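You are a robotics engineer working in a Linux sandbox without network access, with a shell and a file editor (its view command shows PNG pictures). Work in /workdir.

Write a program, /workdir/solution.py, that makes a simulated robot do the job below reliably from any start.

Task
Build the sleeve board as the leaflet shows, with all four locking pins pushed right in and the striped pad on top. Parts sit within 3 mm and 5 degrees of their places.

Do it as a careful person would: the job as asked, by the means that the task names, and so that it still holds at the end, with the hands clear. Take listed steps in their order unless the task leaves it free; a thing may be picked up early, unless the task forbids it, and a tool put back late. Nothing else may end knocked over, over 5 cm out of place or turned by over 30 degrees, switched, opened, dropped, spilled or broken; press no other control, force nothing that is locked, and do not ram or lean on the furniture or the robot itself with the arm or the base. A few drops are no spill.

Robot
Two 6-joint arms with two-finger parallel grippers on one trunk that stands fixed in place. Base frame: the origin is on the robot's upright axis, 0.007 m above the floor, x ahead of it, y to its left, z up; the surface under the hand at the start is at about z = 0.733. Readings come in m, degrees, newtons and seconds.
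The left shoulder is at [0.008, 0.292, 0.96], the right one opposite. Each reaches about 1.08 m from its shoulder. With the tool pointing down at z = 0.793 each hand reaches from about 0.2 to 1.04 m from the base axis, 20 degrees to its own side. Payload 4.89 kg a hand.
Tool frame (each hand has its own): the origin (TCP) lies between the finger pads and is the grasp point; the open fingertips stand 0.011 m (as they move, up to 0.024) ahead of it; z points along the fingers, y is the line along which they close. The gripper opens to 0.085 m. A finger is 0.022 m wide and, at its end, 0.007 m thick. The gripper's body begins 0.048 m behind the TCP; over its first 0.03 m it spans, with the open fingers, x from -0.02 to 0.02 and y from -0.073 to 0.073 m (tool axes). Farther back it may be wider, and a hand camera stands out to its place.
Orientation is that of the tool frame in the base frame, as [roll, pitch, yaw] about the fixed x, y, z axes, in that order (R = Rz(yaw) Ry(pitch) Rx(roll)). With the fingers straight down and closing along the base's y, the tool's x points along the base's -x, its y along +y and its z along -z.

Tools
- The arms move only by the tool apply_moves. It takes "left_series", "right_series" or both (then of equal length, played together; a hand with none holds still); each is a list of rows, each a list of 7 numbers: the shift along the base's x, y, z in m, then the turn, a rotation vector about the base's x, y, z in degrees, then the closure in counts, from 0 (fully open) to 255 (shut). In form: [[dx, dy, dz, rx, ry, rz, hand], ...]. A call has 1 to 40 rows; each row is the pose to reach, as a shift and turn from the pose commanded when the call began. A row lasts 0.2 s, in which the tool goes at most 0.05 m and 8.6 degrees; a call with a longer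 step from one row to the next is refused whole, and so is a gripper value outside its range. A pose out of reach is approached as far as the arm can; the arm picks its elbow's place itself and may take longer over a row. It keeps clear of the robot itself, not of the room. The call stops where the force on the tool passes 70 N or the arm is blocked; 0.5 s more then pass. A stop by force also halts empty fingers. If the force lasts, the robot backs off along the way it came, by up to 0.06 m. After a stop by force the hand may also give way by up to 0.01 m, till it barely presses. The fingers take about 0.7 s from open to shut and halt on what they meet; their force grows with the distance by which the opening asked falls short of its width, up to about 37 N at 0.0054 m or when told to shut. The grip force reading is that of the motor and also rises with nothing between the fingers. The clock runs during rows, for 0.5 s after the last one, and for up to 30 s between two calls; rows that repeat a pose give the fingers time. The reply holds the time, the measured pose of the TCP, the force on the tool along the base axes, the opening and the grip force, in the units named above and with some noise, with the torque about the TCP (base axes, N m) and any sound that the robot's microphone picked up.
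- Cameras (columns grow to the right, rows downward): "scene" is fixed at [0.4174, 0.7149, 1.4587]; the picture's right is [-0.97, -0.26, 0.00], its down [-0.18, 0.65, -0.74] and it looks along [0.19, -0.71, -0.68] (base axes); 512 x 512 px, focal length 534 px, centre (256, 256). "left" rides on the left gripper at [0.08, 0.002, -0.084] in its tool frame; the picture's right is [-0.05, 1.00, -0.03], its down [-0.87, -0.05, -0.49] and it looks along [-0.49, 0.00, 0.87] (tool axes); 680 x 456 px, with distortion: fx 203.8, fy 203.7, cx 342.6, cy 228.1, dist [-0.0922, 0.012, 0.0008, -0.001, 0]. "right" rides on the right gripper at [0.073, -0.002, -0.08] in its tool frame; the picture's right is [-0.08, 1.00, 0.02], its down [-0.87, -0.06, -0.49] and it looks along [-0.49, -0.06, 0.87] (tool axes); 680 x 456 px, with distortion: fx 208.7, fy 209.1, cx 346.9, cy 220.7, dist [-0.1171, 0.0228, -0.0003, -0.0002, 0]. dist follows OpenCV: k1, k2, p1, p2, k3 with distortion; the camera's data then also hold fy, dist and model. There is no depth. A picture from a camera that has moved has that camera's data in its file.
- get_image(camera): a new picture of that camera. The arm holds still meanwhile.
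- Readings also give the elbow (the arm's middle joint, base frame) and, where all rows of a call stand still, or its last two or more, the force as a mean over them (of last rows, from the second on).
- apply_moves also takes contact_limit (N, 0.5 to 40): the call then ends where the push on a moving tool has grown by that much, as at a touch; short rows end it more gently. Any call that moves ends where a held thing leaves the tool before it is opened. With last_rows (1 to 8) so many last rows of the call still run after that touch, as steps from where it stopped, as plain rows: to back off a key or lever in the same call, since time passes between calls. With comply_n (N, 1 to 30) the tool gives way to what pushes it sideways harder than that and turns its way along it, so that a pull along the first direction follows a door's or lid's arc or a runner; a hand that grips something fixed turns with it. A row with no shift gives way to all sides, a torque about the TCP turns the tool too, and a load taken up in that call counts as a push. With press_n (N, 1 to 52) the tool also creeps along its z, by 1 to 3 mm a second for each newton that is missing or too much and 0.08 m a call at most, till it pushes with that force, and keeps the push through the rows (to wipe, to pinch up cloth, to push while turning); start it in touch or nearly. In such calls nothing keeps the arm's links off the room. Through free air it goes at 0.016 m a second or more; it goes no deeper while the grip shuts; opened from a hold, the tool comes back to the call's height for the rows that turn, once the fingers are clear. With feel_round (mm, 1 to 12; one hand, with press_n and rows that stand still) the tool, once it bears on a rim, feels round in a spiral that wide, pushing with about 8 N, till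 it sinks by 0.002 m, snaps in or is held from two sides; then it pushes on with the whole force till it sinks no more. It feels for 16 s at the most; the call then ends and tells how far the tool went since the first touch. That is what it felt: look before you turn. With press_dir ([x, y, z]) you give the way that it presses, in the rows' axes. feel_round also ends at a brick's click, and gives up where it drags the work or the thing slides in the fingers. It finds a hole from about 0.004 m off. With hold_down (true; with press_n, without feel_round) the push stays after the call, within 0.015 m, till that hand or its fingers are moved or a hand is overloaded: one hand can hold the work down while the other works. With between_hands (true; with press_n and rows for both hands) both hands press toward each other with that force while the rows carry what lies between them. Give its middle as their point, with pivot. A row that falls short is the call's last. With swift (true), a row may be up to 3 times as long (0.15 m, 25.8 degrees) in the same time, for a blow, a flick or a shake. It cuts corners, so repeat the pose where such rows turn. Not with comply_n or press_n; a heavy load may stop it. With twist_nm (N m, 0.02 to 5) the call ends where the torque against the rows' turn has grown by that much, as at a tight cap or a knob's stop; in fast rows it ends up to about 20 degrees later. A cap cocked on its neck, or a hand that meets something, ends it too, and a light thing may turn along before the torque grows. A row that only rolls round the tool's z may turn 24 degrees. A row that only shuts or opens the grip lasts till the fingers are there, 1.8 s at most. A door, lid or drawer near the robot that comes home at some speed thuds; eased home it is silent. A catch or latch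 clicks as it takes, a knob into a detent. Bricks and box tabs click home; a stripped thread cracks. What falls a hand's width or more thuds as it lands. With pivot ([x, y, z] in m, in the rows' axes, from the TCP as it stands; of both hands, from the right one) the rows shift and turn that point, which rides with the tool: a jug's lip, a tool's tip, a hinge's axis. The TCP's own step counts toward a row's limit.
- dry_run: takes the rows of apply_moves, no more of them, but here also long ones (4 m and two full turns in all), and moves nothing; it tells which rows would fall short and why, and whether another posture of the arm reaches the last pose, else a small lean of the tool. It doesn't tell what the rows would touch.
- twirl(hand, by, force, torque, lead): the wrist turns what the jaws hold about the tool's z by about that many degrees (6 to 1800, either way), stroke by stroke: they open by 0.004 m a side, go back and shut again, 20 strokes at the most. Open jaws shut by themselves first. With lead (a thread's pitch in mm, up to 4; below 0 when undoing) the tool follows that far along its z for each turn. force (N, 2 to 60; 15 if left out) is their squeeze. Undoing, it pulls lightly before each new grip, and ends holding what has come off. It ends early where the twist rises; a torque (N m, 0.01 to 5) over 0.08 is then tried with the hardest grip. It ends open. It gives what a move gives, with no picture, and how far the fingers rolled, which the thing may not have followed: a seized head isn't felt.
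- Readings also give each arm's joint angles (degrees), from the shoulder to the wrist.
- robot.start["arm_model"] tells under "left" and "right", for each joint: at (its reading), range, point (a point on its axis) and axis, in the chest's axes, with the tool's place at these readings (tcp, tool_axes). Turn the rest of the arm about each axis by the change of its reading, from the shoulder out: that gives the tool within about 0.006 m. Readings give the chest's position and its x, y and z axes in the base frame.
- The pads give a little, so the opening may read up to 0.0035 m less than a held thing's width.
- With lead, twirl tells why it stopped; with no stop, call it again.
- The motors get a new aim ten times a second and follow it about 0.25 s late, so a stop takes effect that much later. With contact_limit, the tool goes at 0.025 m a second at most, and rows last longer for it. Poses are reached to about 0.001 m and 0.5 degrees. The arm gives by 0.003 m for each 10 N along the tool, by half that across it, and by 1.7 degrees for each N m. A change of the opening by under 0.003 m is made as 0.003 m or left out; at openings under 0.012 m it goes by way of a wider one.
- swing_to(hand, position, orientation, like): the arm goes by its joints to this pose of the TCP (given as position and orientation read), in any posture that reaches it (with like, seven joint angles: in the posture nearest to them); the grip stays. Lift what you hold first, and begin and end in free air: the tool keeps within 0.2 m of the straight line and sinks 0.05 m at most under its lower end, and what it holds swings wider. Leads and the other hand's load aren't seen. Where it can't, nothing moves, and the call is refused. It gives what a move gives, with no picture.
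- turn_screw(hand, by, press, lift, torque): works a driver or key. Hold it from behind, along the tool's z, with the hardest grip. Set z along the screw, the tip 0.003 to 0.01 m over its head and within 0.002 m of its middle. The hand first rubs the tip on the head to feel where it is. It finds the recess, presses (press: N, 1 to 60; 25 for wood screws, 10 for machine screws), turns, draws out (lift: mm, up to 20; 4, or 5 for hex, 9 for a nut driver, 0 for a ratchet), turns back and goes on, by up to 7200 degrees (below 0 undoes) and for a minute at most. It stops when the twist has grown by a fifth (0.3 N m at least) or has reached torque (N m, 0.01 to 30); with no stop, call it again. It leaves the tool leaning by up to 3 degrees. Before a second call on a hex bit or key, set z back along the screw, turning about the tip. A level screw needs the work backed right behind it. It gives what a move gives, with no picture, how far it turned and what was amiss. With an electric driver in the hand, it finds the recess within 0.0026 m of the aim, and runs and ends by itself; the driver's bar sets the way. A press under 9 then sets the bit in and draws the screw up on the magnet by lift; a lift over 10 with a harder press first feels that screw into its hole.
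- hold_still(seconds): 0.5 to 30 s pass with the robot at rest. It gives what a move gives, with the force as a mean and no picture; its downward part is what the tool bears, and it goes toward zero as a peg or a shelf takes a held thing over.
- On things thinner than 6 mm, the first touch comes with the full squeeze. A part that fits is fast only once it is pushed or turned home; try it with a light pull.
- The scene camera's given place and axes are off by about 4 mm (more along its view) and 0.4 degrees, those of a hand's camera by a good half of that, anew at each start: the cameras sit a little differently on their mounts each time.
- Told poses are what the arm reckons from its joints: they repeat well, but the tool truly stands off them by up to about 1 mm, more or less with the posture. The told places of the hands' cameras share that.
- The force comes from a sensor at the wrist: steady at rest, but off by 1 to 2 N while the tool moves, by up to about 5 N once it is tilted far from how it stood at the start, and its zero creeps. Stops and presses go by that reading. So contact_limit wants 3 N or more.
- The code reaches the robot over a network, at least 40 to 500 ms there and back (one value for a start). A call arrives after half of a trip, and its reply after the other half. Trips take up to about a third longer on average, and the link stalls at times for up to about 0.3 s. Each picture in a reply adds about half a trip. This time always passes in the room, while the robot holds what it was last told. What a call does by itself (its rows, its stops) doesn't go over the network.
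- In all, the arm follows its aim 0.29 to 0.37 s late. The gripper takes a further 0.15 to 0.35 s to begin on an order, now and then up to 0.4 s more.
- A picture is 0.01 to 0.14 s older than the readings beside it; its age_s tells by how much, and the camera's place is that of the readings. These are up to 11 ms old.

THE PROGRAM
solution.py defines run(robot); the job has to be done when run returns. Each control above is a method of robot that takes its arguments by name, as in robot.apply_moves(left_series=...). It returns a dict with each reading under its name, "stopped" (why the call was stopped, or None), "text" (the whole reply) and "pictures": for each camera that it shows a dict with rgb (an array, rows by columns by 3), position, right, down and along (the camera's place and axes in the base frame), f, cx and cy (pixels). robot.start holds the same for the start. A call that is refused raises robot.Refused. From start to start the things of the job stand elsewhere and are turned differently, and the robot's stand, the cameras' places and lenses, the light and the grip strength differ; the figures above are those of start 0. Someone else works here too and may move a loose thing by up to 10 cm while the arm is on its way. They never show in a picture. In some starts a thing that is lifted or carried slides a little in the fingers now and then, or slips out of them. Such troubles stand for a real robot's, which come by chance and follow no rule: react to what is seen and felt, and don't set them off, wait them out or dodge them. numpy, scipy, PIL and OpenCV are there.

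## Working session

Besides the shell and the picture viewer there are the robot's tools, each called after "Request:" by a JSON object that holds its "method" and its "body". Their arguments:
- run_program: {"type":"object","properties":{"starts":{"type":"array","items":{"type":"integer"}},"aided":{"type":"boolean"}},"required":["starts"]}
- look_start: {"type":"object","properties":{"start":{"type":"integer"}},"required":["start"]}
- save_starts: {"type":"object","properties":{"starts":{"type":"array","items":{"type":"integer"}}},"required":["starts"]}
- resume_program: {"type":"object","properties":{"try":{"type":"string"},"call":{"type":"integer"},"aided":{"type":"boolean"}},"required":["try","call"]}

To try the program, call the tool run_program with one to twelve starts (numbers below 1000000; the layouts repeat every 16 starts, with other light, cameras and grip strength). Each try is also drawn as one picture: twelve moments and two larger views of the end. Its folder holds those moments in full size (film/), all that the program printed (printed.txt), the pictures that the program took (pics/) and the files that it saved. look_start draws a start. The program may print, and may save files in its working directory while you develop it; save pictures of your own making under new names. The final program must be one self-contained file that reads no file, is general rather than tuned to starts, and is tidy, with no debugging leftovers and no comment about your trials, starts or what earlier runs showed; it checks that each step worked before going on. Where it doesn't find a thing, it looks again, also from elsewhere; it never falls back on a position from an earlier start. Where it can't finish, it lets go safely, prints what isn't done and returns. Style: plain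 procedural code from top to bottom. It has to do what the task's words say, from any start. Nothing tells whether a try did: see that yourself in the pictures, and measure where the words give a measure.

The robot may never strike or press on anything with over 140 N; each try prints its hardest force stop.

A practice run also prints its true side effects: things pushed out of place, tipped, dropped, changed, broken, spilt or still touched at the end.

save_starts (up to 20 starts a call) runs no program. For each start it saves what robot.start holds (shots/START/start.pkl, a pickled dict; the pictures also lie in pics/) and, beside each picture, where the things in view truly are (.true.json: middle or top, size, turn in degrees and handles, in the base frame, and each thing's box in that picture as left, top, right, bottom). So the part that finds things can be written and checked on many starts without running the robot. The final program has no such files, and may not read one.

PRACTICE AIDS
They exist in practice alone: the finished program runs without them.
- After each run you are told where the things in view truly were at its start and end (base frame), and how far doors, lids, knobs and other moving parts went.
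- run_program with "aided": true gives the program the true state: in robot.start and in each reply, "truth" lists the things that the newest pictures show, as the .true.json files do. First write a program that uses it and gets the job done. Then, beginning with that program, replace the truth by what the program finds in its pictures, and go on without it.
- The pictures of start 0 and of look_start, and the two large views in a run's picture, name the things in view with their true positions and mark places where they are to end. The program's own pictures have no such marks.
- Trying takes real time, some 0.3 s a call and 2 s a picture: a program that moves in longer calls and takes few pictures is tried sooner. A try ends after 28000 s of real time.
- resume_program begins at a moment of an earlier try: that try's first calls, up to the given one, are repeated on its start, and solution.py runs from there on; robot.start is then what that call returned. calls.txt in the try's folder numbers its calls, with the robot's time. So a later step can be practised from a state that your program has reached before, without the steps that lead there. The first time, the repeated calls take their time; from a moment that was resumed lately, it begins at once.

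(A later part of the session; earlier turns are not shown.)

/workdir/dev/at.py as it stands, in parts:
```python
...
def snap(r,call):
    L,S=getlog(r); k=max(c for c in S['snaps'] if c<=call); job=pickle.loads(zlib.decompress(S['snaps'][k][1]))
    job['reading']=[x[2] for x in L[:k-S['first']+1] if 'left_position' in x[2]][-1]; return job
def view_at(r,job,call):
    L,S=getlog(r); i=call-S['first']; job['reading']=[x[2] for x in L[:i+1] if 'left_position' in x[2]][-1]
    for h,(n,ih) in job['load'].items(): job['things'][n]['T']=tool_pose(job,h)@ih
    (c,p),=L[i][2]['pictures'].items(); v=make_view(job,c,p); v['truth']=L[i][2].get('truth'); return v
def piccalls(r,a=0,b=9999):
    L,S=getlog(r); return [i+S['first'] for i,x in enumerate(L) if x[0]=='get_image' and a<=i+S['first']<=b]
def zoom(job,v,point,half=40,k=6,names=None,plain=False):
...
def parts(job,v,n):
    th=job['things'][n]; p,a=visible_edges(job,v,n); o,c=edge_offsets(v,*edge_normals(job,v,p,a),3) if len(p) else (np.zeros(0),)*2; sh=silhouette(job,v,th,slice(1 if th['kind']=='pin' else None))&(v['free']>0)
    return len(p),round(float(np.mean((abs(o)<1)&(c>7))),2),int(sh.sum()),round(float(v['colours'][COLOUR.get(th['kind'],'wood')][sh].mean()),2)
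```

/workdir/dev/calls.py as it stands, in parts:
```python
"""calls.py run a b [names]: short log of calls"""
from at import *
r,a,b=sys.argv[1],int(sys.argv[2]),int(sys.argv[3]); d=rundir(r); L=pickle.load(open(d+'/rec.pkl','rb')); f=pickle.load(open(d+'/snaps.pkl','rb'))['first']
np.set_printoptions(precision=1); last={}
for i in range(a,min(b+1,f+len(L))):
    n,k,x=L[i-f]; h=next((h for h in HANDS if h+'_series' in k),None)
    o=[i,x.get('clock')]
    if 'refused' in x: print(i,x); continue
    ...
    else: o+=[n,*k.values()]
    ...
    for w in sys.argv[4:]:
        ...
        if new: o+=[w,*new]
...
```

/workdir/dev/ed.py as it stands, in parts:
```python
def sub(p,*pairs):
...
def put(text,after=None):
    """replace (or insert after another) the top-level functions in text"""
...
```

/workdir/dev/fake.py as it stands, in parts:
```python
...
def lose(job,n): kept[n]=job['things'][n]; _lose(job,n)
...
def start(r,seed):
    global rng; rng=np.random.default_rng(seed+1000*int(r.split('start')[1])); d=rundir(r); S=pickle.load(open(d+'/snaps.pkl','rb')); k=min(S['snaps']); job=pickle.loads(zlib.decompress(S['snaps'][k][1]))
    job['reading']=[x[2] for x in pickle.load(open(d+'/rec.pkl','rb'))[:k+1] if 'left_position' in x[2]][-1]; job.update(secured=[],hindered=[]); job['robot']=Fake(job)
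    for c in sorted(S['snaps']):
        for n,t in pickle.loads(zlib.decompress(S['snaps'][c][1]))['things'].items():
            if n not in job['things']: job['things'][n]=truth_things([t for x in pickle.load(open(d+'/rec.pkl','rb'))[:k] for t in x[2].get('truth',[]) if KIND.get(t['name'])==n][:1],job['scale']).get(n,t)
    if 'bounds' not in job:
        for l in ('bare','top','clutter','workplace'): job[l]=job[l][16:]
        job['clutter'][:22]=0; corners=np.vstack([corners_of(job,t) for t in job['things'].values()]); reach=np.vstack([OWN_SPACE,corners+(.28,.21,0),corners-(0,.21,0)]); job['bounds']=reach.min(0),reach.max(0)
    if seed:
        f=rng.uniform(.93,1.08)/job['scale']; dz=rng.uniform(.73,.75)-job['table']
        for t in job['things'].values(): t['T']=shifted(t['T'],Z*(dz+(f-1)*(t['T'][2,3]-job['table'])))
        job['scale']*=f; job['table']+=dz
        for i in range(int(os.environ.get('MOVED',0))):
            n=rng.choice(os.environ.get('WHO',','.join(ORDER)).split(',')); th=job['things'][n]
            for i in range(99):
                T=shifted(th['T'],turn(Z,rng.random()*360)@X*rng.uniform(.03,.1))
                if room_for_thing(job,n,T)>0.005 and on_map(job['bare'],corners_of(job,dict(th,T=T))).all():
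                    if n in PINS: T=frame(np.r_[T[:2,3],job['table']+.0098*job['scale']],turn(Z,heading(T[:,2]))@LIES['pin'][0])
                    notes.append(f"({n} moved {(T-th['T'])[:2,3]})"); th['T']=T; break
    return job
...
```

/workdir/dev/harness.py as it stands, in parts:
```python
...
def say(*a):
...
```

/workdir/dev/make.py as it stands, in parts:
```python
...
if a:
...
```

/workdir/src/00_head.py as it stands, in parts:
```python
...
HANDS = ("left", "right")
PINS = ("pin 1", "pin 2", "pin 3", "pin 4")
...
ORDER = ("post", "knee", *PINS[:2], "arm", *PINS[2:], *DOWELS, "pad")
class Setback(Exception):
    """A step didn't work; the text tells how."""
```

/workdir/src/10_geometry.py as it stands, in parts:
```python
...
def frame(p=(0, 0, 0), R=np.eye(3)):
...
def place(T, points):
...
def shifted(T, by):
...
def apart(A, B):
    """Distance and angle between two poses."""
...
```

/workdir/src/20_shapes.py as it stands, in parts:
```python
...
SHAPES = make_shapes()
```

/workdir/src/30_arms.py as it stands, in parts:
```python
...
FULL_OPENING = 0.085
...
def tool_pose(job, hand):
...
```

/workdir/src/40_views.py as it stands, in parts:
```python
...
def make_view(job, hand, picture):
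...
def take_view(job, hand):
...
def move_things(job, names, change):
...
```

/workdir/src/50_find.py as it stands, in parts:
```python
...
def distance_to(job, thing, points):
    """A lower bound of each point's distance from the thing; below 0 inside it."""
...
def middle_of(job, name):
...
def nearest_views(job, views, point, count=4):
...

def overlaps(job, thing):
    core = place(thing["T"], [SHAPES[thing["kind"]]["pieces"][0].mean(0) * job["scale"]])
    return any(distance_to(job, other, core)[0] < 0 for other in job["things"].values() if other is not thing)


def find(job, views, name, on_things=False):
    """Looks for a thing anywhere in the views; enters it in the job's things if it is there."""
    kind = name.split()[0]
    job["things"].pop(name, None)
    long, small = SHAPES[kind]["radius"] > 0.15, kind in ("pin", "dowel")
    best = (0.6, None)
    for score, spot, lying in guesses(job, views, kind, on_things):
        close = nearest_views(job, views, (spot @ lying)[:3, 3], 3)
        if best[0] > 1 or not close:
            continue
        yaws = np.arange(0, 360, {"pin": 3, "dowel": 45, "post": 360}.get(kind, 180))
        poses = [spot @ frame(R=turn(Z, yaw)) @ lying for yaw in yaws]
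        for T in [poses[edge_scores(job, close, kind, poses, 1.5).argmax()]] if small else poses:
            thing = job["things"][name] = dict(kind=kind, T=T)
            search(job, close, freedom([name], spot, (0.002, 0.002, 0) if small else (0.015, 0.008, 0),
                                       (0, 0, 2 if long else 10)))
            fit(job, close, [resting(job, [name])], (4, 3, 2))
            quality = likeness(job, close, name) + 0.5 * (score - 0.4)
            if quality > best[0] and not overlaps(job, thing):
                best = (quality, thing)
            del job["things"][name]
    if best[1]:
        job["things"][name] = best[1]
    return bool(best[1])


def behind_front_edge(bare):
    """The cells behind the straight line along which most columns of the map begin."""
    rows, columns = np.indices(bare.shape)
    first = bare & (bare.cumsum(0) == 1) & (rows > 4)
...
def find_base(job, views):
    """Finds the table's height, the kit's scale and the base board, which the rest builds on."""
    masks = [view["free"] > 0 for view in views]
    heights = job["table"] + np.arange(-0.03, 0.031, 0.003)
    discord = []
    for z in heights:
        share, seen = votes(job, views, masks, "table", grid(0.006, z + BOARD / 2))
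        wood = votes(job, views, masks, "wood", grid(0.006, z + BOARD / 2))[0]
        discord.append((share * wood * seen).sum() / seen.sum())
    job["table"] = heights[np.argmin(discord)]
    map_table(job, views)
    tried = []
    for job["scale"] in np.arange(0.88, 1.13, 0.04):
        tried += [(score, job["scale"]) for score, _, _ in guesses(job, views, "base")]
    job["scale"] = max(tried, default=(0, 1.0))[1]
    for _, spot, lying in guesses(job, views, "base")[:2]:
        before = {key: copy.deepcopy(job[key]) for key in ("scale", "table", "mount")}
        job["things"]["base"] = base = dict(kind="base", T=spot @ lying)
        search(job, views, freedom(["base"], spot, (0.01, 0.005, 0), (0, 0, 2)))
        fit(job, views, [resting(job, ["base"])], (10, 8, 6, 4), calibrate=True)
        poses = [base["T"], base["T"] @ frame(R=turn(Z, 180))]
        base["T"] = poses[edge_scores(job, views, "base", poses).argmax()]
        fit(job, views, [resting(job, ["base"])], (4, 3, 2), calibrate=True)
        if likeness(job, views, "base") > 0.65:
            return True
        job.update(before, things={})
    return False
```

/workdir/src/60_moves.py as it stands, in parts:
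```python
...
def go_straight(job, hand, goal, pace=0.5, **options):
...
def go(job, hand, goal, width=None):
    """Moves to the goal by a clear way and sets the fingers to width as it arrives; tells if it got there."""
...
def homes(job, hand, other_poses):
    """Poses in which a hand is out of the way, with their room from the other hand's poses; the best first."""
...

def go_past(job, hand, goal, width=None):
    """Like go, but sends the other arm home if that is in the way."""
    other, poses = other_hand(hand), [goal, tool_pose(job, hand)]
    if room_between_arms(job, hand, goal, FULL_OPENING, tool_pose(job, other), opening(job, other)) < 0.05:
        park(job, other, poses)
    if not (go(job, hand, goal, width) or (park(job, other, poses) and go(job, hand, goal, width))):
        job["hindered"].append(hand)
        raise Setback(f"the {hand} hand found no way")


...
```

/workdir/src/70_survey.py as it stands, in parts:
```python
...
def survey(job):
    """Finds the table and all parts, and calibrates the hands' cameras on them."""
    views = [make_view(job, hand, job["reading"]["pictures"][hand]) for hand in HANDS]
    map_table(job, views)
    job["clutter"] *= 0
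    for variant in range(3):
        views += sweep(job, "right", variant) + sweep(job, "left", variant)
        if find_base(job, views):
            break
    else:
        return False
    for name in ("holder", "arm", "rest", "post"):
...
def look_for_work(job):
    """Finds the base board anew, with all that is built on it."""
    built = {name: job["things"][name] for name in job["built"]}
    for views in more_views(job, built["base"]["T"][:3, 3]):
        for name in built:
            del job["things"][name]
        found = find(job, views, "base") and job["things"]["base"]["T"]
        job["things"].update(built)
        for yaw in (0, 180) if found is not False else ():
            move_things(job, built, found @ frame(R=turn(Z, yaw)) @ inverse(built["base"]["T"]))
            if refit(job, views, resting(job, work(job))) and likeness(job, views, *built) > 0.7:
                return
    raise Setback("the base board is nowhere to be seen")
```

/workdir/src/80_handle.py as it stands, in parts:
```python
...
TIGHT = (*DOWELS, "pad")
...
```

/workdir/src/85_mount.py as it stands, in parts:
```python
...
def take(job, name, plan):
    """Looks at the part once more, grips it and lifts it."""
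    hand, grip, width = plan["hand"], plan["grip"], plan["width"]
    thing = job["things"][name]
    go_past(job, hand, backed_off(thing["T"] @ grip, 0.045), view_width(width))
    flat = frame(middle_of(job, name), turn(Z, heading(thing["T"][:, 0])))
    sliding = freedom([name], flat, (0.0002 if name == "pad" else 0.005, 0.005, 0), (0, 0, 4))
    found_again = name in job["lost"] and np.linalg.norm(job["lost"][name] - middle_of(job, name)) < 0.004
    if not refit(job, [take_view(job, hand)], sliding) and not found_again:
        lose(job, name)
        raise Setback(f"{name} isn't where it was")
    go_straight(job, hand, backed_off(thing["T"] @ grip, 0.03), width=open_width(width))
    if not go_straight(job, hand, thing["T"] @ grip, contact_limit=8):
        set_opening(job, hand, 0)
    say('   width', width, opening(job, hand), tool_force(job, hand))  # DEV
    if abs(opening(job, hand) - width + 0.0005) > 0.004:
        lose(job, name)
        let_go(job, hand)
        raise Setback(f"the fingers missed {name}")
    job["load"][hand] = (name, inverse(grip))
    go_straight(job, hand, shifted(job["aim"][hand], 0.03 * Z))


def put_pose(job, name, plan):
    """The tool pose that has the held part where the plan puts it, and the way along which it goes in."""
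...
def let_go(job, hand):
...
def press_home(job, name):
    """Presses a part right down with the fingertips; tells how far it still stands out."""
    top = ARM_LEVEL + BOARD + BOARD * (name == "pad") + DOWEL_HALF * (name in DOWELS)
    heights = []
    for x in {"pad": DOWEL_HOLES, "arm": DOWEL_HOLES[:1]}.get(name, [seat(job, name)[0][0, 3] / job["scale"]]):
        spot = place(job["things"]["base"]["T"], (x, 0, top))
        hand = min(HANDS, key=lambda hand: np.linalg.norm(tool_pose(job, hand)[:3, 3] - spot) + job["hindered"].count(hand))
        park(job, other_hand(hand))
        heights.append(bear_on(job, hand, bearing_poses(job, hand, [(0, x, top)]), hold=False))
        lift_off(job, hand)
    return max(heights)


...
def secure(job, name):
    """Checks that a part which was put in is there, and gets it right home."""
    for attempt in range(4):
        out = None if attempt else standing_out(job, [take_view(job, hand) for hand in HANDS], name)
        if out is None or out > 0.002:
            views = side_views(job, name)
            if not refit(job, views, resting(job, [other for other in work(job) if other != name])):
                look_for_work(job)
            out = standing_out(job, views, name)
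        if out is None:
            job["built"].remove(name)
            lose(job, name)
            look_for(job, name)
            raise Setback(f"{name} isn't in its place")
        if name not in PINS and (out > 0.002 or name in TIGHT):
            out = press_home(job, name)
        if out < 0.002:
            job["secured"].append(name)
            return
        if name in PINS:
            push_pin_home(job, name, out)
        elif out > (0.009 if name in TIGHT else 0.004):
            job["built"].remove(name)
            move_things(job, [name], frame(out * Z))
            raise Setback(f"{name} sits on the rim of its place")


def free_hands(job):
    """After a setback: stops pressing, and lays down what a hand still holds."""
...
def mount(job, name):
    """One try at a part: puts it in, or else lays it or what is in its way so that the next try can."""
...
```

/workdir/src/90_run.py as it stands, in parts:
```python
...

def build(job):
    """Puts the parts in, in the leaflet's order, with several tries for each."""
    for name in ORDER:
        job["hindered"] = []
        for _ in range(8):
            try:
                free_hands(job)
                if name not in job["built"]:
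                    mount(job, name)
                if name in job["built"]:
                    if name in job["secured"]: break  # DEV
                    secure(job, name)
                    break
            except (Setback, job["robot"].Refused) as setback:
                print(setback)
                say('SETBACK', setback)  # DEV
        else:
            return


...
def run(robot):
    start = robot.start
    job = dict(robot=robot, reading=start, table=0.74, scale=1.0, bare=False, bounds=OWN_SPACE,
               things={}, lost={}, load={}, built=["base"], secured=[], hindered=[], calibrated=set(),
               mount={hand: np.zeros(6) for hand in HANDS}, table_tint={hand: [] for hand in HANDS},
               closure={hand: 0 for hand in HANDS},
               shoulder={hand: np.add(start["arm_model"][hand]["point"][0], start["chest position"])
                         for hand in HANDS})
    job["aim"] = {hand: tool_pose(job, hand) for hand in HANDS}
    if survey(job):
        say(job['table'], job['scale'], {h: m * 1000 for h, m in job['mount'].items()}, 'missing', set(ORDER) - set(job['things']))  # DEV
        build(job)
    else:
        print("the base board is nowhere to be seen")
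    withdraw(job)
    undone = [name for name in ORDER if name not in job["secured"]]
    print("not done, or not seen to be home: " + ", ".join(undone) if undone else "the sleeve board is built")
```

```bash
cd /workdir/dev && python3 - <<'E'
from ed import *
sub('85','''        if name not in PINS and (out > 0.002 or name in TIGHT):
            out = press_home(job, name)
        if out < 0.002:
''','''        gaps = press_home(job, name) if name in TIGHT or (out > 0.002 and name not in PINS) else [out]
        if max(gaps) < 0.002:
''','''        elif out > (0.009 if name in TIGHT else 0.004):
            job["built"].remove(name)
            move_things(job, [name], frame(out * Z))
''','''        elif min(gaps) > (0.009 if name in TIGHT else 0.004):
            job["built"].remove(name)
            move_things(job, [name], frame(np.mean(gaps) * Z))
''','    return max(heights)\n','    return heights\n',
'tells how far it still stands out."""','tells how far it still stands out at each spot."""',
'''    go_straight(job, hand, shifted(job["aim"][hand], 0.03 * Z))


def put_pose''','''    gripping = job["aim"][hand]
    if go_straight(job, hand, shifted(gripping, 0.03 * Z), contact_limit=8):
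        go_straight(job, hand, gripping, contact_limit=12)
        let_go(job, hand)
        lose(job, name)
        raise Setback(f"{name} is caught on something")


def put_pose''')
put('''
def overlaps(job, thing):
    """Whether a thing at this pose would lie inside another one."""
    shape = SHAPES[thing["kind"]]
    core = place(thing["T"], [shape["pieces"][0].mean(0) * job["scale"]])
    edges = place(thing["T"], shape["points"] * job["scale"])
    return any(distance_to(job, other, core)[0] < 0 or (name in job["built"] and distance_to(job, other, edges).min() < -0.004)
               for name, other in job["things"].items() if other is not thing)


def park(job, hand, other_poses=(), width=None):
    return any((apart(tool_pose(job, hand), home)[0] < 0.03 and width is None) or go(job, hand, home, width)
               for _, home in homes(job, hand, other_poses))


def attempt(job, step, *arguments):
    """Runs a step with both hands free; tells whether it was done, and prints a setback."""
    try:
        free_hands(job)
        return step(job, *arguments)
    except (Setback, job["robot"].Refused) as setback:
        print(setback)
        say('SETBACK', setback)  # DEV
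        return False


def add_part(job, name):
    if name not in job["built"]:
        mount(job, name)
    if name in job["built"]:
        if name in job["secured"]: return True  # DEV
        secure(job, name)
    return name in job["built"]
''',after='mount')
put('''
def build(job):
    """Puts the parts in, in the leaflet's order, with several tries for each."""
    for name in ORDER:
        job["hindered"] = []
        if not any(attempt(job, add_part, name) for _ in range(10)):
            return


def withdraw(job):
    return all([park(job, hand, width=FULL_OPENING) for hand in HANDS])
''')
sub('85','for attempt in range(4):\n        out = None if attempt else','for tries in range(4):\n        out = None if tries else')
sub('90','    if survey(job):','    if any(attempt(job, survey) for _ in range(2)):','''    else:
        print("the base board is nowhere to be seen")
    withdraw(job)
''','''    if not any(attempt(job, withdraw) for _ in range(3)):
        print("the hands couldn't be taken clear")
''','calibrated=set(),','calibrated=set(),\n               chance=np.random.default_rng(0),')
sub('70','''    views = [make_view(job, hand, job["reading"]["pictures"][hand]) for hand in HANDS]
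''','''    job.update(things={}, bare=False)
    views = [take_view(job, hand) for hand in HANDS]
''','''    else:
        return False
''','''    else:
        raise Setback("the base board is nowhere to be seen")
''')
s=open('/workdir/src/85_mount.py').read(); i=s.index('def attempt'); tail=s[i:]; open('/workdir/src/85_mount.py','w').write(s[:i])
sub('90','def build(job):',tail+'def build(job):')
E
sed -i 's/job.update(secured=\[\],hindered=\[\])/job.update(secured=[],hindered=[],chance=np.random.default_rng(0))/' fake.py
export OPENBLAS_NUM_THREADS=1; python3 fake.py 10; cd ..; python3 dev/make.py; cat src/90_run.py | head -40
```

```text
10 0 OK 21s y-0.60 x0.10 
# ---------------------------------------------------------------- the job

def build(job):
    """Puts the parts in, in the leaflet's order, with several tries for each."""
    for name in ORDER:
        job["hindered"] = []
        if not any(attempt(job, add_part, name) for _ in range(10)):
            return


def withdraw(job):
    return all([park(job, hand, width=FULL_OPENING) for hand in HANDS])


def run(robot):
    start = robot.start
    job = dict(robot=robot, reading=start, table=0.74, scale=1.0, bare=False, bounds=OWN_SPACE,
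               things={}, lost={}, load={}, built=["base"], secured=[], hindered=[], calibrated=set(),
               chance=np.random.default_rng(0),
               mount={hand: np.zeros(6) for hand in HANDS}, table_tint={hand: [] for hand in HANDS},
               closure={hand: 0 for hand in HANDS},
               shoulder={hand: np.add(start["arm_model"][hand]["point"][0], start["chest position"])
                         for hand in HANDS})
    job["aim"] = {hand: tool_pose(job, hand) for hand in HANDS}
    if any(attempt(job, survey) for _ in range(2)):
        say(job['table'], job['scale'], {h: m * 1000 for h, m in job['mount'].items()}, 'missing', set(ORDER) - set(job['things']))  # DEV
        build(job)
    if not any(attempt(job, withdraw) for _ in range(3)):
        print("the hands couldn't be taken clear")
    undone = [name for name in ORDER if name not in job["secured"]]
    print("not done, or not seen to be home: " + ", ".join(undone) if undone else "the sleeve board is built")Traceback (most recent call last):
  File "<stdin>", line 88, in <module>
ValueError: substring not found
```

Request:
{"method": "run_program", "body": {"starts": [26,28,1003,2006], "aided": true}}

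```text
start 26: the program ran to its end; ended at 846 s after 346 calls; force stops 0; side effects: none; picture: runs/024_start26/film.png
truly, at the start (base frame, m): base board middle [0.397, 0.045, 0.761], turned -87.0 degrees; straight post middle [0.329, 0.41, 0.812], turned 118.0 degrees; knee post middle [0.613, 0.289, 0.807], turned -123.0 degrees; arm board middle [0.526, 0.044, 0.759], turned -90.0 degrees; locking pin middle [0.354, -0.209, 0.766], turned -84.0 degrees; locking pin middle [0.359, -0.26, 0.766], turned -84.0 degrees; locking pin middle [0.364, -0.311, 0.766], turned -84.0 degrees; locking pin middle [0.369, -0.362, 0.766], turned -84.0 degrees; dowel middle [0.461, -0.216, 0.762], turned 171.0 degrees; dowel middle [0.501, -0.263, 0.762], turned -70.0 degrees; striped pad middle [0.634, 0.018, 0.759], turned -96.0 degrees; pin rest middle [0.363, -0.285, 0.759], turned -84.0 degrees; sleeve board leaflet middle [0.784, -0.093, 0.875], turned -92.0 degrees; post holder middle [0.516, 0.419, 0.762], turned -104.0 degrees; tape measure middle [0.838, -0.488, 0.781], turned -56.0 degrees
truly, at the end (base frame, m): base board middle [0.402, 0.045, 0.761], turned -87.0 degrees; straight post middle [0.394, 0.193, 0.816], turned 93.0 degrees; knee post middle [0.4, 0.069, 0.816], turned -87.0 degrees; arm board middle [0.402, 0.045, 0.87], turned -87.0 degrees; locking pin middle [0.373, 0.105, 0.762], turned -87.0 degrees; locking pin middle [0.36, -0.262, 0.766], turned -87.0 degrees; locking pin middle [0.364, -0.313, 0.766], turned -87.0 degrees; locking pin middle [0.369, 0.192, 0.762], turned -86.0 degrees; dowel middle [0.461, -0.216, 0.762], turned 171.0 degrees; dowel middle [0.501, -0.263, 0.762], turned -70.0 degrees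; striped pad middle [0.634, 0.018, 0.759], turned -96.0 degrees; pin rest middle [0.363, -0.287, 0.759], turned -86.0 degrees; post holder middle [0.516, 0.419, 0.762], turned -104.0 degrees
post isn't where it was
knee isn't where it was
the fingers missed pin 2
the fingers missed pin 3
the fingers missed pin 3
the fingers missed pin 3
the fingers missed pin 3
the fingers missed pin 3
the fingers missed pin 3
the fingers missed pin 3
the fingers missed pin 3
the fingers missed pin 3
the fingers missed pin 3
not done, or not seen to be home: pin 3, pin 4, dowel 1, dowel 2, pad
real 1037 s, cpu 238 s

start 28: the program ran to its end; ended at 725 s after 303 calls; force stops 0; side effects: none; picture: runs/024_start28/film.png
truly, at the start (base frame, m): base board middle [0.59, -0.097, 0.757], turned -81.0 degrees; straight post middle [0.812, 0.181, 0.81], turned 64.0 degrees; knee post middle [0.514, 0.236, 0.804], turned 126.0 degrees; arm board middle [0.717, -0.101, 0.756], turned -93.0 degrees; locking pin middle [0.547, -0.414, 0.763], turned -117.0 degrees; locking pin middle [0.523, -0.461, 0.763], turned -117.0 degrees; locking pin middle [0.499, -0.507, 0.763], turned -118.0 degrees; locking pin middle [0.474, -0.554, 0.763], turned -117.0 degrees; dowel middle [0.825, -0.426, 0.759], turned -88.0 degrees; dowel middle [0.493, -0.315, 0.759], turned -25.0 degrees; striped pad middle [0.794, -0.114, 0.755], turned -94.0 degrees; post holder middle [0.63, 0.279, 0.758], turned -50.0 degrees; pin rest middle [0.512, -0.484, 0.755], turned -117.0 degrees; sleeve board leaflet middle [0.971, -0.071, 0.876], turned -100.0 degrees
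truly, at the end (base frame, m): base board middle [0.594, -0.095, 0.757], turned -81.0 degrees; straight post middle [0.572, 0.056, 0.814], turned -82.0 degrees; knee post middle [0.59, -0.07, 0.814], turned -82.0 degrees; arm board middle [0.594, -0.095, 0.869], turned -82.0 degrees; locking pin middle [0.577, -0.034, 0.869], turned -81.0 degrees; locking pin middle [0.563, 0.054, 0.869], turned -82.0 degrees; locking pin middle [0.559, -0.036, 0.759], turned -81.0 degrees; locking pin middle [0.546, 0.052, 0.759], turned -81.0 degrees; striped pad middle [0.594, -0.095, 0.89], turned -82.0 degrees; pin rest middle [0.512, -0.484, 0.755], turned -117.0 degrees; post holder middle [0.63, 0.279, 0.758], turned -50.0 degrees
the sleeve board is built
real 1083 s, cpu 154 s

start 1003: the program ran to its end; ended at 688 s after 286 calls; force stops 0; side effects: none; picture: runs/024_start1003/film.png
truly, at the start (base frame, m): base board middle [0.541, -0.083, 0.755], turned -97.0 degrees; straight post middle [0.549, 0.28, 0.806], turned -48.0 degrees; knee post middle [0.772, 0.335, 0.809], turned -61.0 degrees; arm board middle [0.672, -0.12, 0.754], turned -114.0 degrees; locking pin middle [0.502, -0.334, 0.761], turned -98.0 degrees; locking pin middle [0.495, -0.384, 0.761], turned -98.0 degrees; locking pin middle [0.489, -0.434, 0.761], turned -98.0 degrees; locking pin middle [0.482, -0.483, 0.761], turned -98.0 degrees; dowel middle [0.644, -0.382, 0.757], turned 164.0 degrees; dowel middle [0.685, -0.367, 0.757], turned -47.0 degrees; striped pad middle [0.77, -0.137, 0.754], turned -110.0 degrees; pin rest middle [0.493, -0.409, 0.754], turned -98.0 degrees; post holder middle [0.822, 0.235, 0.756], turned -56.0 degrees
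truly, at the end (base frame, m): base board middle [0.541, -0.083, 0.755], turned -96.0 degrees; straight post middle [0.557, 0.061, 0.809], turned -97.0 degrees; knee post middle [0.543, -0.059, 0.809], turned -97.0 degrees; arm board middle [0.54, -0.083, 0.862], turned -97.0 degrees; locking pin middle [0.532, 0.064, 0.757], turned -96.0 degrees; locking pin middle [0.523, -0.021, 0.757], turned -96.0 degrees; locking pin middle [0.548, 0.062, 0.861], turned -97.0 degrees; locking pin middle [0.54, -0.023, 0.861], turned -96.0 degrees; striped pad middle [0.54, -0.083, 0.882], turned -97.0 degrees; pin rest middle [0.493, -0.41, 0.754], turned -98.0 degrees
post isn't where it was
the sleeve board is built
real 1031 s, cpu 133 s

start 2006: the program ran to its end; ended at 1946 s after 780 calls; force stops 0; side effects: sb pin2 on the floor; picture: runs/024_start2006/film.png
truly, at the start (base frame, m): base board middle [0.644, -0.037, 0.744], turned -96.0 degrees; straight post middle [0.893, 0.221, 0.791], turned 55.0 degrees; knee post middle [0.926, 0.373, 0.748], turned 109.0 degrees; arm board middle [0.8, 0.036, 0.742], turned -87.0 degrees; locking pin middle [0.725, -0.29, 0.749], turned -74.0 degrees; locking pin middle [0.738, -0.335, 0.749], turned -74.0 degrees; locking pin middle [0.751, -0.379, 0.749], turned -74.0 degrees; locking pin middle [0.764, -0.424, 0.749], turned -74.0 degrees; dowel middle [0.931, -0.315, 0.745], turned -55.0 degrees; dowel middle [0.597, -0.28, 0.745], turned 96.0 degrees; striped pad middle [0.903, -0.019, 0.742], turned -86.0 degrees; pin rest middle [0.746, -0.357, 0.742], turned -74.0 degrees; post holder middle [0.729, 0.353, 0.745], turned -39.0 degrees
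truly, at the end (base frame, m): base board middle [0.646, -0.037, 0.744], turned -95.0 degrees; straight post middle [0.658, 0.098, 0.794], turned -96.0 degrees; knee post middle [0.648, -0.015, 0.794], turned -96.0 degrees; arm board middle [0.645, -0.037, 0.843], turned -96.0 degrees; locking pin middle [0.635, 0.099, 0.745], turned -95.0 degrees; locking pin middle [0.739, -0.333, 0.749], turned -75.0 degrees; locking pin middle [0.627, 0.02, 0.745], turned -95.0 degrees; dowel middle [0.597, -0.28, 0.745], turned 96.0 degrees; striped pad middle [0.903, -0.019, 0.742], turned -86.0 degrees
pin 3 doesn't lie in the fingers as it should
pin 3 has slid too far in the fingers
pin 3 has slid too far in the fingers
pin 3 is nowhere to be seen
pin 3 is nowhere to be seen
pin 3 is nowhere to be seen
pin 3 is nowhere to be seen
pin 3 is nowhere to be seen
pin 3 is nowhere to be seen
pin 3 is nowhere to be seen
not done, or not seen to be home: pin 3, pin 4, dowel 1, dowel 2, pad
real 2065 s, cpu 413 s
```

```bash
cd /workdir; python3 - <<'E'
import re
s=open('/workdir/src/60_moves.py').read(); i=s.index('def attempt'); j=s.index('def go_past'); tail=s[i:j]; open('/workdir/src/60_moves.py','w').write(s[:i]+s[j:])
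s=open('/workdir/src/90_run.py').read(); open('/workdir/src/90_run.py','w').write(s.replace('def build(job):',tail+'def build(job):'))
E
cd dev; python3 jumps.py 024; cd ..; dev/tr 024_start26 | grep -v " at \|mount .* ->\|secure" | sed -n '1,14p;28,70p' | cut -c1-120
```

```text
024_start1003 [] []
024_start2006 [(63, 'knee post', [0.0, 0.0, 30.0]), (243, 'locking pin', [0.474, 0.127, 0.531]), (244, 'locking pin', [0.703, 0.169, -0.001])] []
024_start26 [] []
024_start28 [] []
80 0.7493 1.023 {'left': ([-0.5, 0.3, 1.9, 1.5, -1.4, -0.2]), 'right': ([-1.5, 3. , -0.3, 0.6, -0.2, -1.4])} missing {'p
80 >> mount post
80 plan left [ 0. -0. -1.]
82 refit post 1 [(0.42), (0.36)] [-0.2 -0.2 -0. ] [ 0. 0. -0.2]
82 SETBACK post isn't where it was
82 >> mount post
89 plan left [ 0. -0. -1.]
91 refit post 1 [(0.43), (0.4)] [ 0. -0.2 -0. ] [-0. -0. -0.2]
94 width 0.03274 0.0328 [-0.5 0.1 0.5]
99 refit post 2 [(0.81), (0.77)] [-0.7 -0.1 -0.9] [-0.2 0.2 -0.3]
99 refit base 2 [(0.99)] [-0.2 -0. 0. ] [ 0. -0. 0.]
105 refit base 2 [(0.87)] [ 0.2 0.2 -0. ] [-0. 0. -0.]
105 out post [69.9 0.1 59.9 0.1]
105 >> mount knee
151 >> mount pin 1
151 plan left [ 1. -0. 0.2]
154 refit pin 1 1 [(0.8), (0.75)] [-0. -0.2 -0.1] [ 0.8 -0. 0. ]
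157 width 0.01637 0.0165 [-1.2 -0.2 1. ]
162 refit pin 1 2 [(0.91)] [ 0.2 -0. 0.7] [ 0. 0.1 -0. ]
162 refit base 2 [(0.87)] [ 0.8 1.2 -0. ] [ 0. -0. 0.]
166 bear right [-5.8 -2.4 50. ] -0.345 0
174 refit base 2 [(0.89)] [ 1.6 0.6 -0. ] [-0. 0. -0.6]
174 out pin 1 [91.7 0.1 81.7 0.1]
174 >> mount pin 2
174 plan right [ 0.9 -0.2 0.3]
176 refit pin 2 1 [(0.95)] [-0. -0.3 -0.3] [ 0.7 -0. 0. ]
178 width 0.01637 0.0389 [ 1.8 -0.2 1. ]
180 SETBACK the fingers missed pin 2
180 >> mount pin 2
187 plan right [ 0.9 -0.2 0.3]
189 refit pin 2 1 [(0.9)] [-0. -0.7 -0.3] [ 0.2 -0. -0. ]
192 width 0.01637 0.0159 [-0.9 1.2 9.9]
197 refit pin 2 2 [(0.97)] [ 1.2 -0.4 -0.8] [ 0.5 0.2 -0. ]
197 refit base 2 [(0.84), (0.79)] [ 0.2 -0.3 -0. ] [ 0. -0. 0.1]
197 ERR pin 2 [-1.6 0.5 2.6] -87 90
201 bear left [-6.8 0.1 51.7] -0.04496 0
210 refit base 2 [(0.88)] [-0.4 2.5 0. ] [-0. 0. -0.]
210 out pin 2 [97. 0.3 87. 0.3]
210 >> mount arm
210 plan left [-0. 0. -1.]
212 refit arm 1 [(1.0)] [-0. -0.5 0. ] [ 0. 0. -0.]
215 width 0.05354 0.0539 [-1. -0.9 0.1]
222 refit arm 2 [(0.92)] [0.7 0.1 1. ] [ 0.1 -0.1 -0. ]
222 refit base 2 [(0.82), (0.77)] [-0.1 0. 0. ] [ 0. -0. 0.]
229 refit arm 2 [(0.9)] [-0.2 0.2 0. ] [ 0. -0. 0.]
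229 out arm [96.6 0.6 86.6 0.6]
229 >> mount pin 3
229 plan right [ 1. -0.3 0.2]
229 ERR pin 3 [2.1 1.6 0.5] -87 90
231 refit pin 3 1 [(0.63), (0.8)] [ 0. -1.3 -0.9] [1.7 0. 0. ]
233 width 0.01637 0.0383 [ 1.1 -0.2 1.1]
235 SETBACK the fingers missed pin 3
235 >> mount pin 3
242 plan right [ 1. -0.3 0.2]
244 refit pin 3 1 [(0.87)] [-0. -0.2 0. ] [ 0. -0. 0.]
246 width 0.01637 0.0383 [ 1.5 -0.4 0.4]
248 SETBACK the fingers missed pin 3
```

```bash
cd /workdir/dev && export OPENBLAS_NUM_THREADS=1; head -1 ../runs/024_start26/trace.txt | cut -c100-; W=200 python3 calls.py 024_start26 232 233 | cut -c1-300; python3 calls.py 024_start26 191 193 | cut -c1-200;  cat show.py; python3 - <<'E'
from at import *
r='024_start26'; job=snap(r,82); ims=[]
v=view_at(r,job,82); print(parts(job,v,'post')); ims+=[zoom(job,v,middle_of(job,'post'),100,2,plain=True),zoom(job,v,middle_of(job,'post'),100,2)]
job=snap(r,229); v=view_at(r,job,231); ims+=[zoom(job,v,middle_of(job,'pin 3'),100,2)]
print(job['things']['pin 3']['T'],job['things']['rest']['T'],job['table_tint'])
cv2.imwrite('/workdir/v/a.png',np.hstack(ims))
E
```

```text
0.3,  0.6, -0.2, -1.4])} missing {'pad'}
232 586.2 r 3  [ 321.4 -304.2  812.2] w38.3 F [-1.3,-0.5,0.2] [1.4,-0.5,-0.7] 
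233 588.3 r 4 {contact_limit: 8} [ 326.5 -311.4  786.9] w38.3 F [-1.1,-0.4,0.5] [1.1,-0.2,1.1] stopped in row 4 (right hand): the force on the tool changed by as much as was asked; the commanded pose now lies on the rows line,as far along as the tool got
191 495.9 r 4 {contact_limit: 8} [ 315.  -207.4  785.7] w38.3 F [-1.1,-0.7,0.1] [-0.3,0.7,6.1] 
192 497.4 r 1  [ 315.4 -207.9  786.2] w15.9 F [-0.9,-0.7,0.3] [-0.9,1.2,9.9] 
193 499.5 r 4 {contact_limit: 8} [ 315.5 -209.1  813.5] w15.9 F [-1.0,-0.9,-0.1] [2.0,-0.8,-1.1] 
"""show.py run call [n] [name] [half] [k]: overlay of the last n pictures up to call"""
from at import *
r,c=sys.argv[1],int(sys.argv[2]); n=int(sys.argv[3]) if len(sys.argv)>3 else 2
job=snap(r,c); ims=[]
for i in piccalls(r,0,c)[-n:]:
    v=view_at(r,job,i)
    ims.append(zoom(job,v,middle_of(job,sys.argv[4]),*map(int,sys.argv[5:7])) if len(sys.argv)>4 else overlay(job,v,k=1)); cv2.putText(ims[-1],f"{i} {v['hand']}",(5,15),0,.5,(0,255,255),1)
mont(ims,min(len(ims),2 if len(sys.argv)<5 else 3),'/workdir/v/a.png')Traceback (most recent call last):
  File "<stdin>", line 3, in <module>
  File "/workdir/dev/at.py", line 34, in parts
    th=job['things'][n]; p,a=visible_edges(job,v,n); o,c=edge_offsets(v,*edge_normals(job,v,p,a),3) if len(p) else (np.zeros(0),)*2; sh=silhouette(job,v,th,slice(1 if th['kind']=='pin' else None))&(v['free']>0)
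       ~~~~~~~~~~~~~^^^
KeyError: 'post'
```

View /workdir/v/a.png

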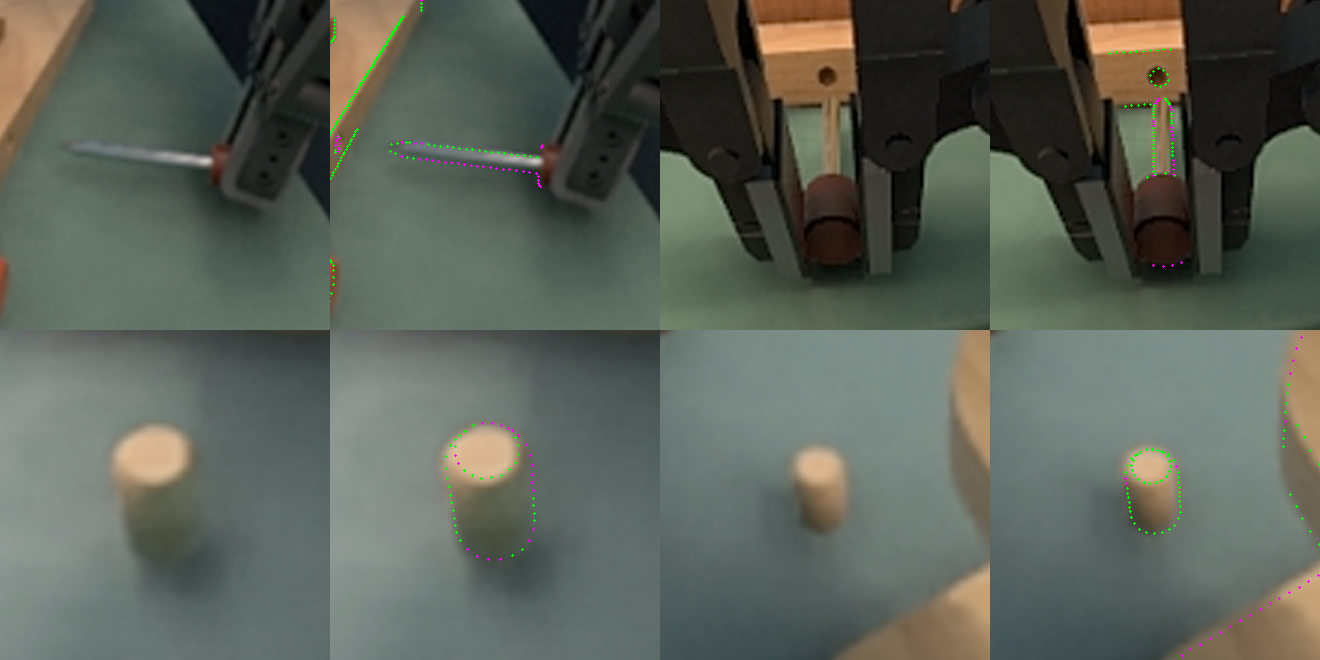

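```bash
cd /workdir/dev && export OPENBLAS_NUM_THREADS=1; rm ../v/a.png; python3 - <<'E'
from at import *
r='024_start26'; job=snap(r,81); ims=[]
v=view_at(r,job,82); print(parts(job,v,'post')); ims+=[zoom(job,v,middle_of(job,'post'),100,2)]
job=snap(r,229); v=view_at(r,job,231); ims+=[zoom(job,v,middle_of(job,'pin 3'),100,2)]
print({h:np.median(t,0)*100 for h,t in job['table_tint'].items()})
P=np.array([.634,.018,.77]); vs=nearest_views(job,[view_at(r,job,c) for c in piccalls(r,0,30)],P,2)
ims+=[zoom(job,vs[0],P,100,2,plain=True)]
row2=[]
for v in (view_at(r,job,82),*vs):
    c=v['colours']; im=np.dstack([c['stripes']*255,c['table']*120+c['wood']*160,c['wood']*200+c['red']*255]).clip(0,255).astype(np.uint8); row2.append(np.vstack([cv2.resize(x,(400,268),interpolation=cv2.INTER_AREA) for x in (im,v['lens']['rgb'][...,::-1])]))
cv2.imwrite('/workdir/v/a.png',np.vstack([np.hstack(ims),np.hstack(row2)]))
E
```

```text
(238, 0.41, 5258, 0.86)
{'left': array([-39.36, -17.48], dtype=float32), 'right': array([-49.85, -20.62], dtype=float32)}
```

View /workdir/v/a.png

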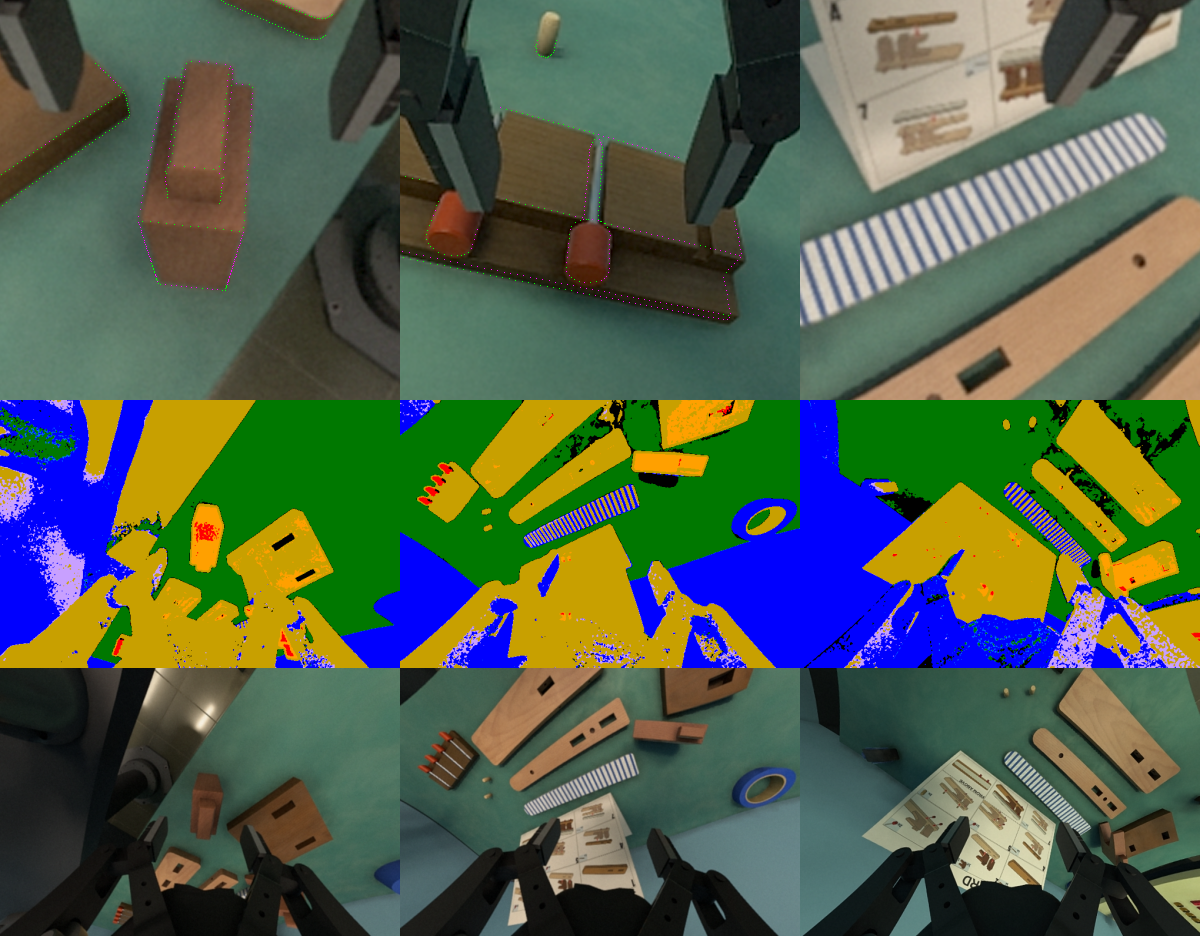

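Request:
{"method": "save_starts", "body": {"starts": [3000,3001,3002,3003,3004,3005,3006,3007,3008,3009,3010,3011,3012,3013,3014,3015,3016,3017,3018,3019]}}

```text
shots/3000: start.pkl, pics/000_scene.true.json, pics/000_right.true.json, pics/000_left.true.json
shots/3001: start.pkl, pics/000_scene.true.json, pics/000_right.true.json, pics/000_left.true.json
shots/3002: start.pkl, pics/000_scene.true.json, pics/000_right.true.json, pics/000_left.true.json
shots/3003: start.pkl, pics/000_scene.true.json, pics/000_right.true.json, pics/000_left.true.json
shots/3004: start.pkl, pics/000_scene.true.json, pics/000_right.true.json, pics/000_left.true.json
shots/3005: start.pkl, pics/000_scene.true.json, pics/000_right.true.json, pics/000_left.true.json
shots/3006: start.pkl, pics/000_scene.true.json, pics/000_right.true.json, pics/000_left.true.json
shots/3007: start.pkl, pics/000_scene.true.json, pics/000_right.true.json, pics/000_left.true.json
shots/3008: start.pkl, pics/000_scene.true.json, pics/000_right.true.json, pics/000_left.true.json
shots/3009: start.pkl, pics/000_scene.true.json, pics/000_right.true.json, pics/000_left.true.json
shots/3010: start.pkl, pics/000_scene.true.json, pics/000_right.true.json, pics/000_left.true.json
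shots/3011: start.pkl, pics/000_scene.true.json, pics/000_right.true.json, pics/000_left.true.json
shots/3012: start.pkl, pics/000_scene.true.json, pics/000_right.true.json, pics/000_left.true.json
shots/3013: start.pkl, pics/000_scene.true.json, pics/000_right.true.json, pics/000_left.true.json
shots/3014: start.pkl, pics/000_scene.true.json, pics/000_right.true.json, pics/000_left.true.json
shots/3015: start.pkl, pics/000_scene.true.json, pics/000_right.true.json, pics/000_left.true.json
shots/3016: start.pkl, pics/000_scene.true.json, pics/000_right.true.json, pics/000_left.true.json
shots/3017: start.pkl, pics/000_scene.true.json, pics/000_right.true.json, pics/000_left.true.json
shots/3018: start.pkl, pics/000_scene.true.json, pics/000_right.true.json, pics/000_left.true.json
shots/3019: start.pkl, pics/000_scene.true.json, pics/000_right.true.json, pics/000_left.true.json
```

Request:
{"method": "save_starts", "body": {"starts": [3020,3021,3022,3023,3024,3025,3026,3027,3028,3029,3030,3031,3032,3033,3034,3035,3036,3037,3038,3039]}}

```text
shots/3020: start.pkl, pics/000_scene.true.json, pics/000_right.true.json, pics/000_left.true.json
shots/3021: start.pkl, pics/000_scene.true.json, pics/000_right.true.json, pics/000_left.true.json
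shots/3022: start.pkl, pics/000_scene.true.json, pics/000_right.true.json, pics/000_left.true.json
shots/3023: start.pkl, pics/000_scene.true.json, pics/000_right.true.json, pics/000_left.true.json
shots/3024: start.pkl, pics/000_scene.true.json, pics/000_right.true.json, pics/000_left.true.json
shots/3025: start.pkl, pics/000_scene.true.json, pics/000_right.true.json, pics/000_left.true.json
shots/3026: start.pkl, pics/000_scene.true.json, pics/000_right.true.json, pics/000_left.true.json
shots/3027: start.pkl, pics/000_scene.true.json, pics/000_right.true.json, pics/000_left.true.json
shots/3028: start.pkl, pics/000_scene.true.json, pics/000_right.true.json, pics/000_left.true.json
shots/3029: start.pkl, pics/000_scene.true.json, pics/000_right.true.json, pics/000_left.true.json
shots/3030: start.pkl, pics/000_scene.true.json, pics/000_right.true.json, pics/000_left.true.json
shots/3031: start.pkl, pics/000_scene.true.json, pics/000_right.true.json, pics/000_left.true.json
shots/3032: start.pkl, pics/000_scene.true.json, pics/000_right.true.json, pics/000_left.true.json
shots/3033: start.pkl, pics/000_scene.true.json, pics/000_right.true.json, pics/000_left.true.json
shots/3034: start.pkl, pics/000_scene.true.json, pics/000_right.true.json, pics/000_left.true.json
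shots/3035: start.pkl, pics/000_scene.true.json, pics/000_right.true.json, pics/000_left.true.json
shots/3036: start.pkl, pics/000_scene.true.json, pics/000_right.true.json, pics/000_left.true.json
shots/3037: start.pkl, pics/000_scene.true.json, pics/000_right.true.json, pics/000_left.true.json
shots/3038: start.pkl, pics/000_scene.true.json, pics/000_right.true.json, pics/000_left.true.json
shots/3039: start.pkl, pics/000_scene.true.json, pics/000_right.true.json, pics/000_left.true.json
```

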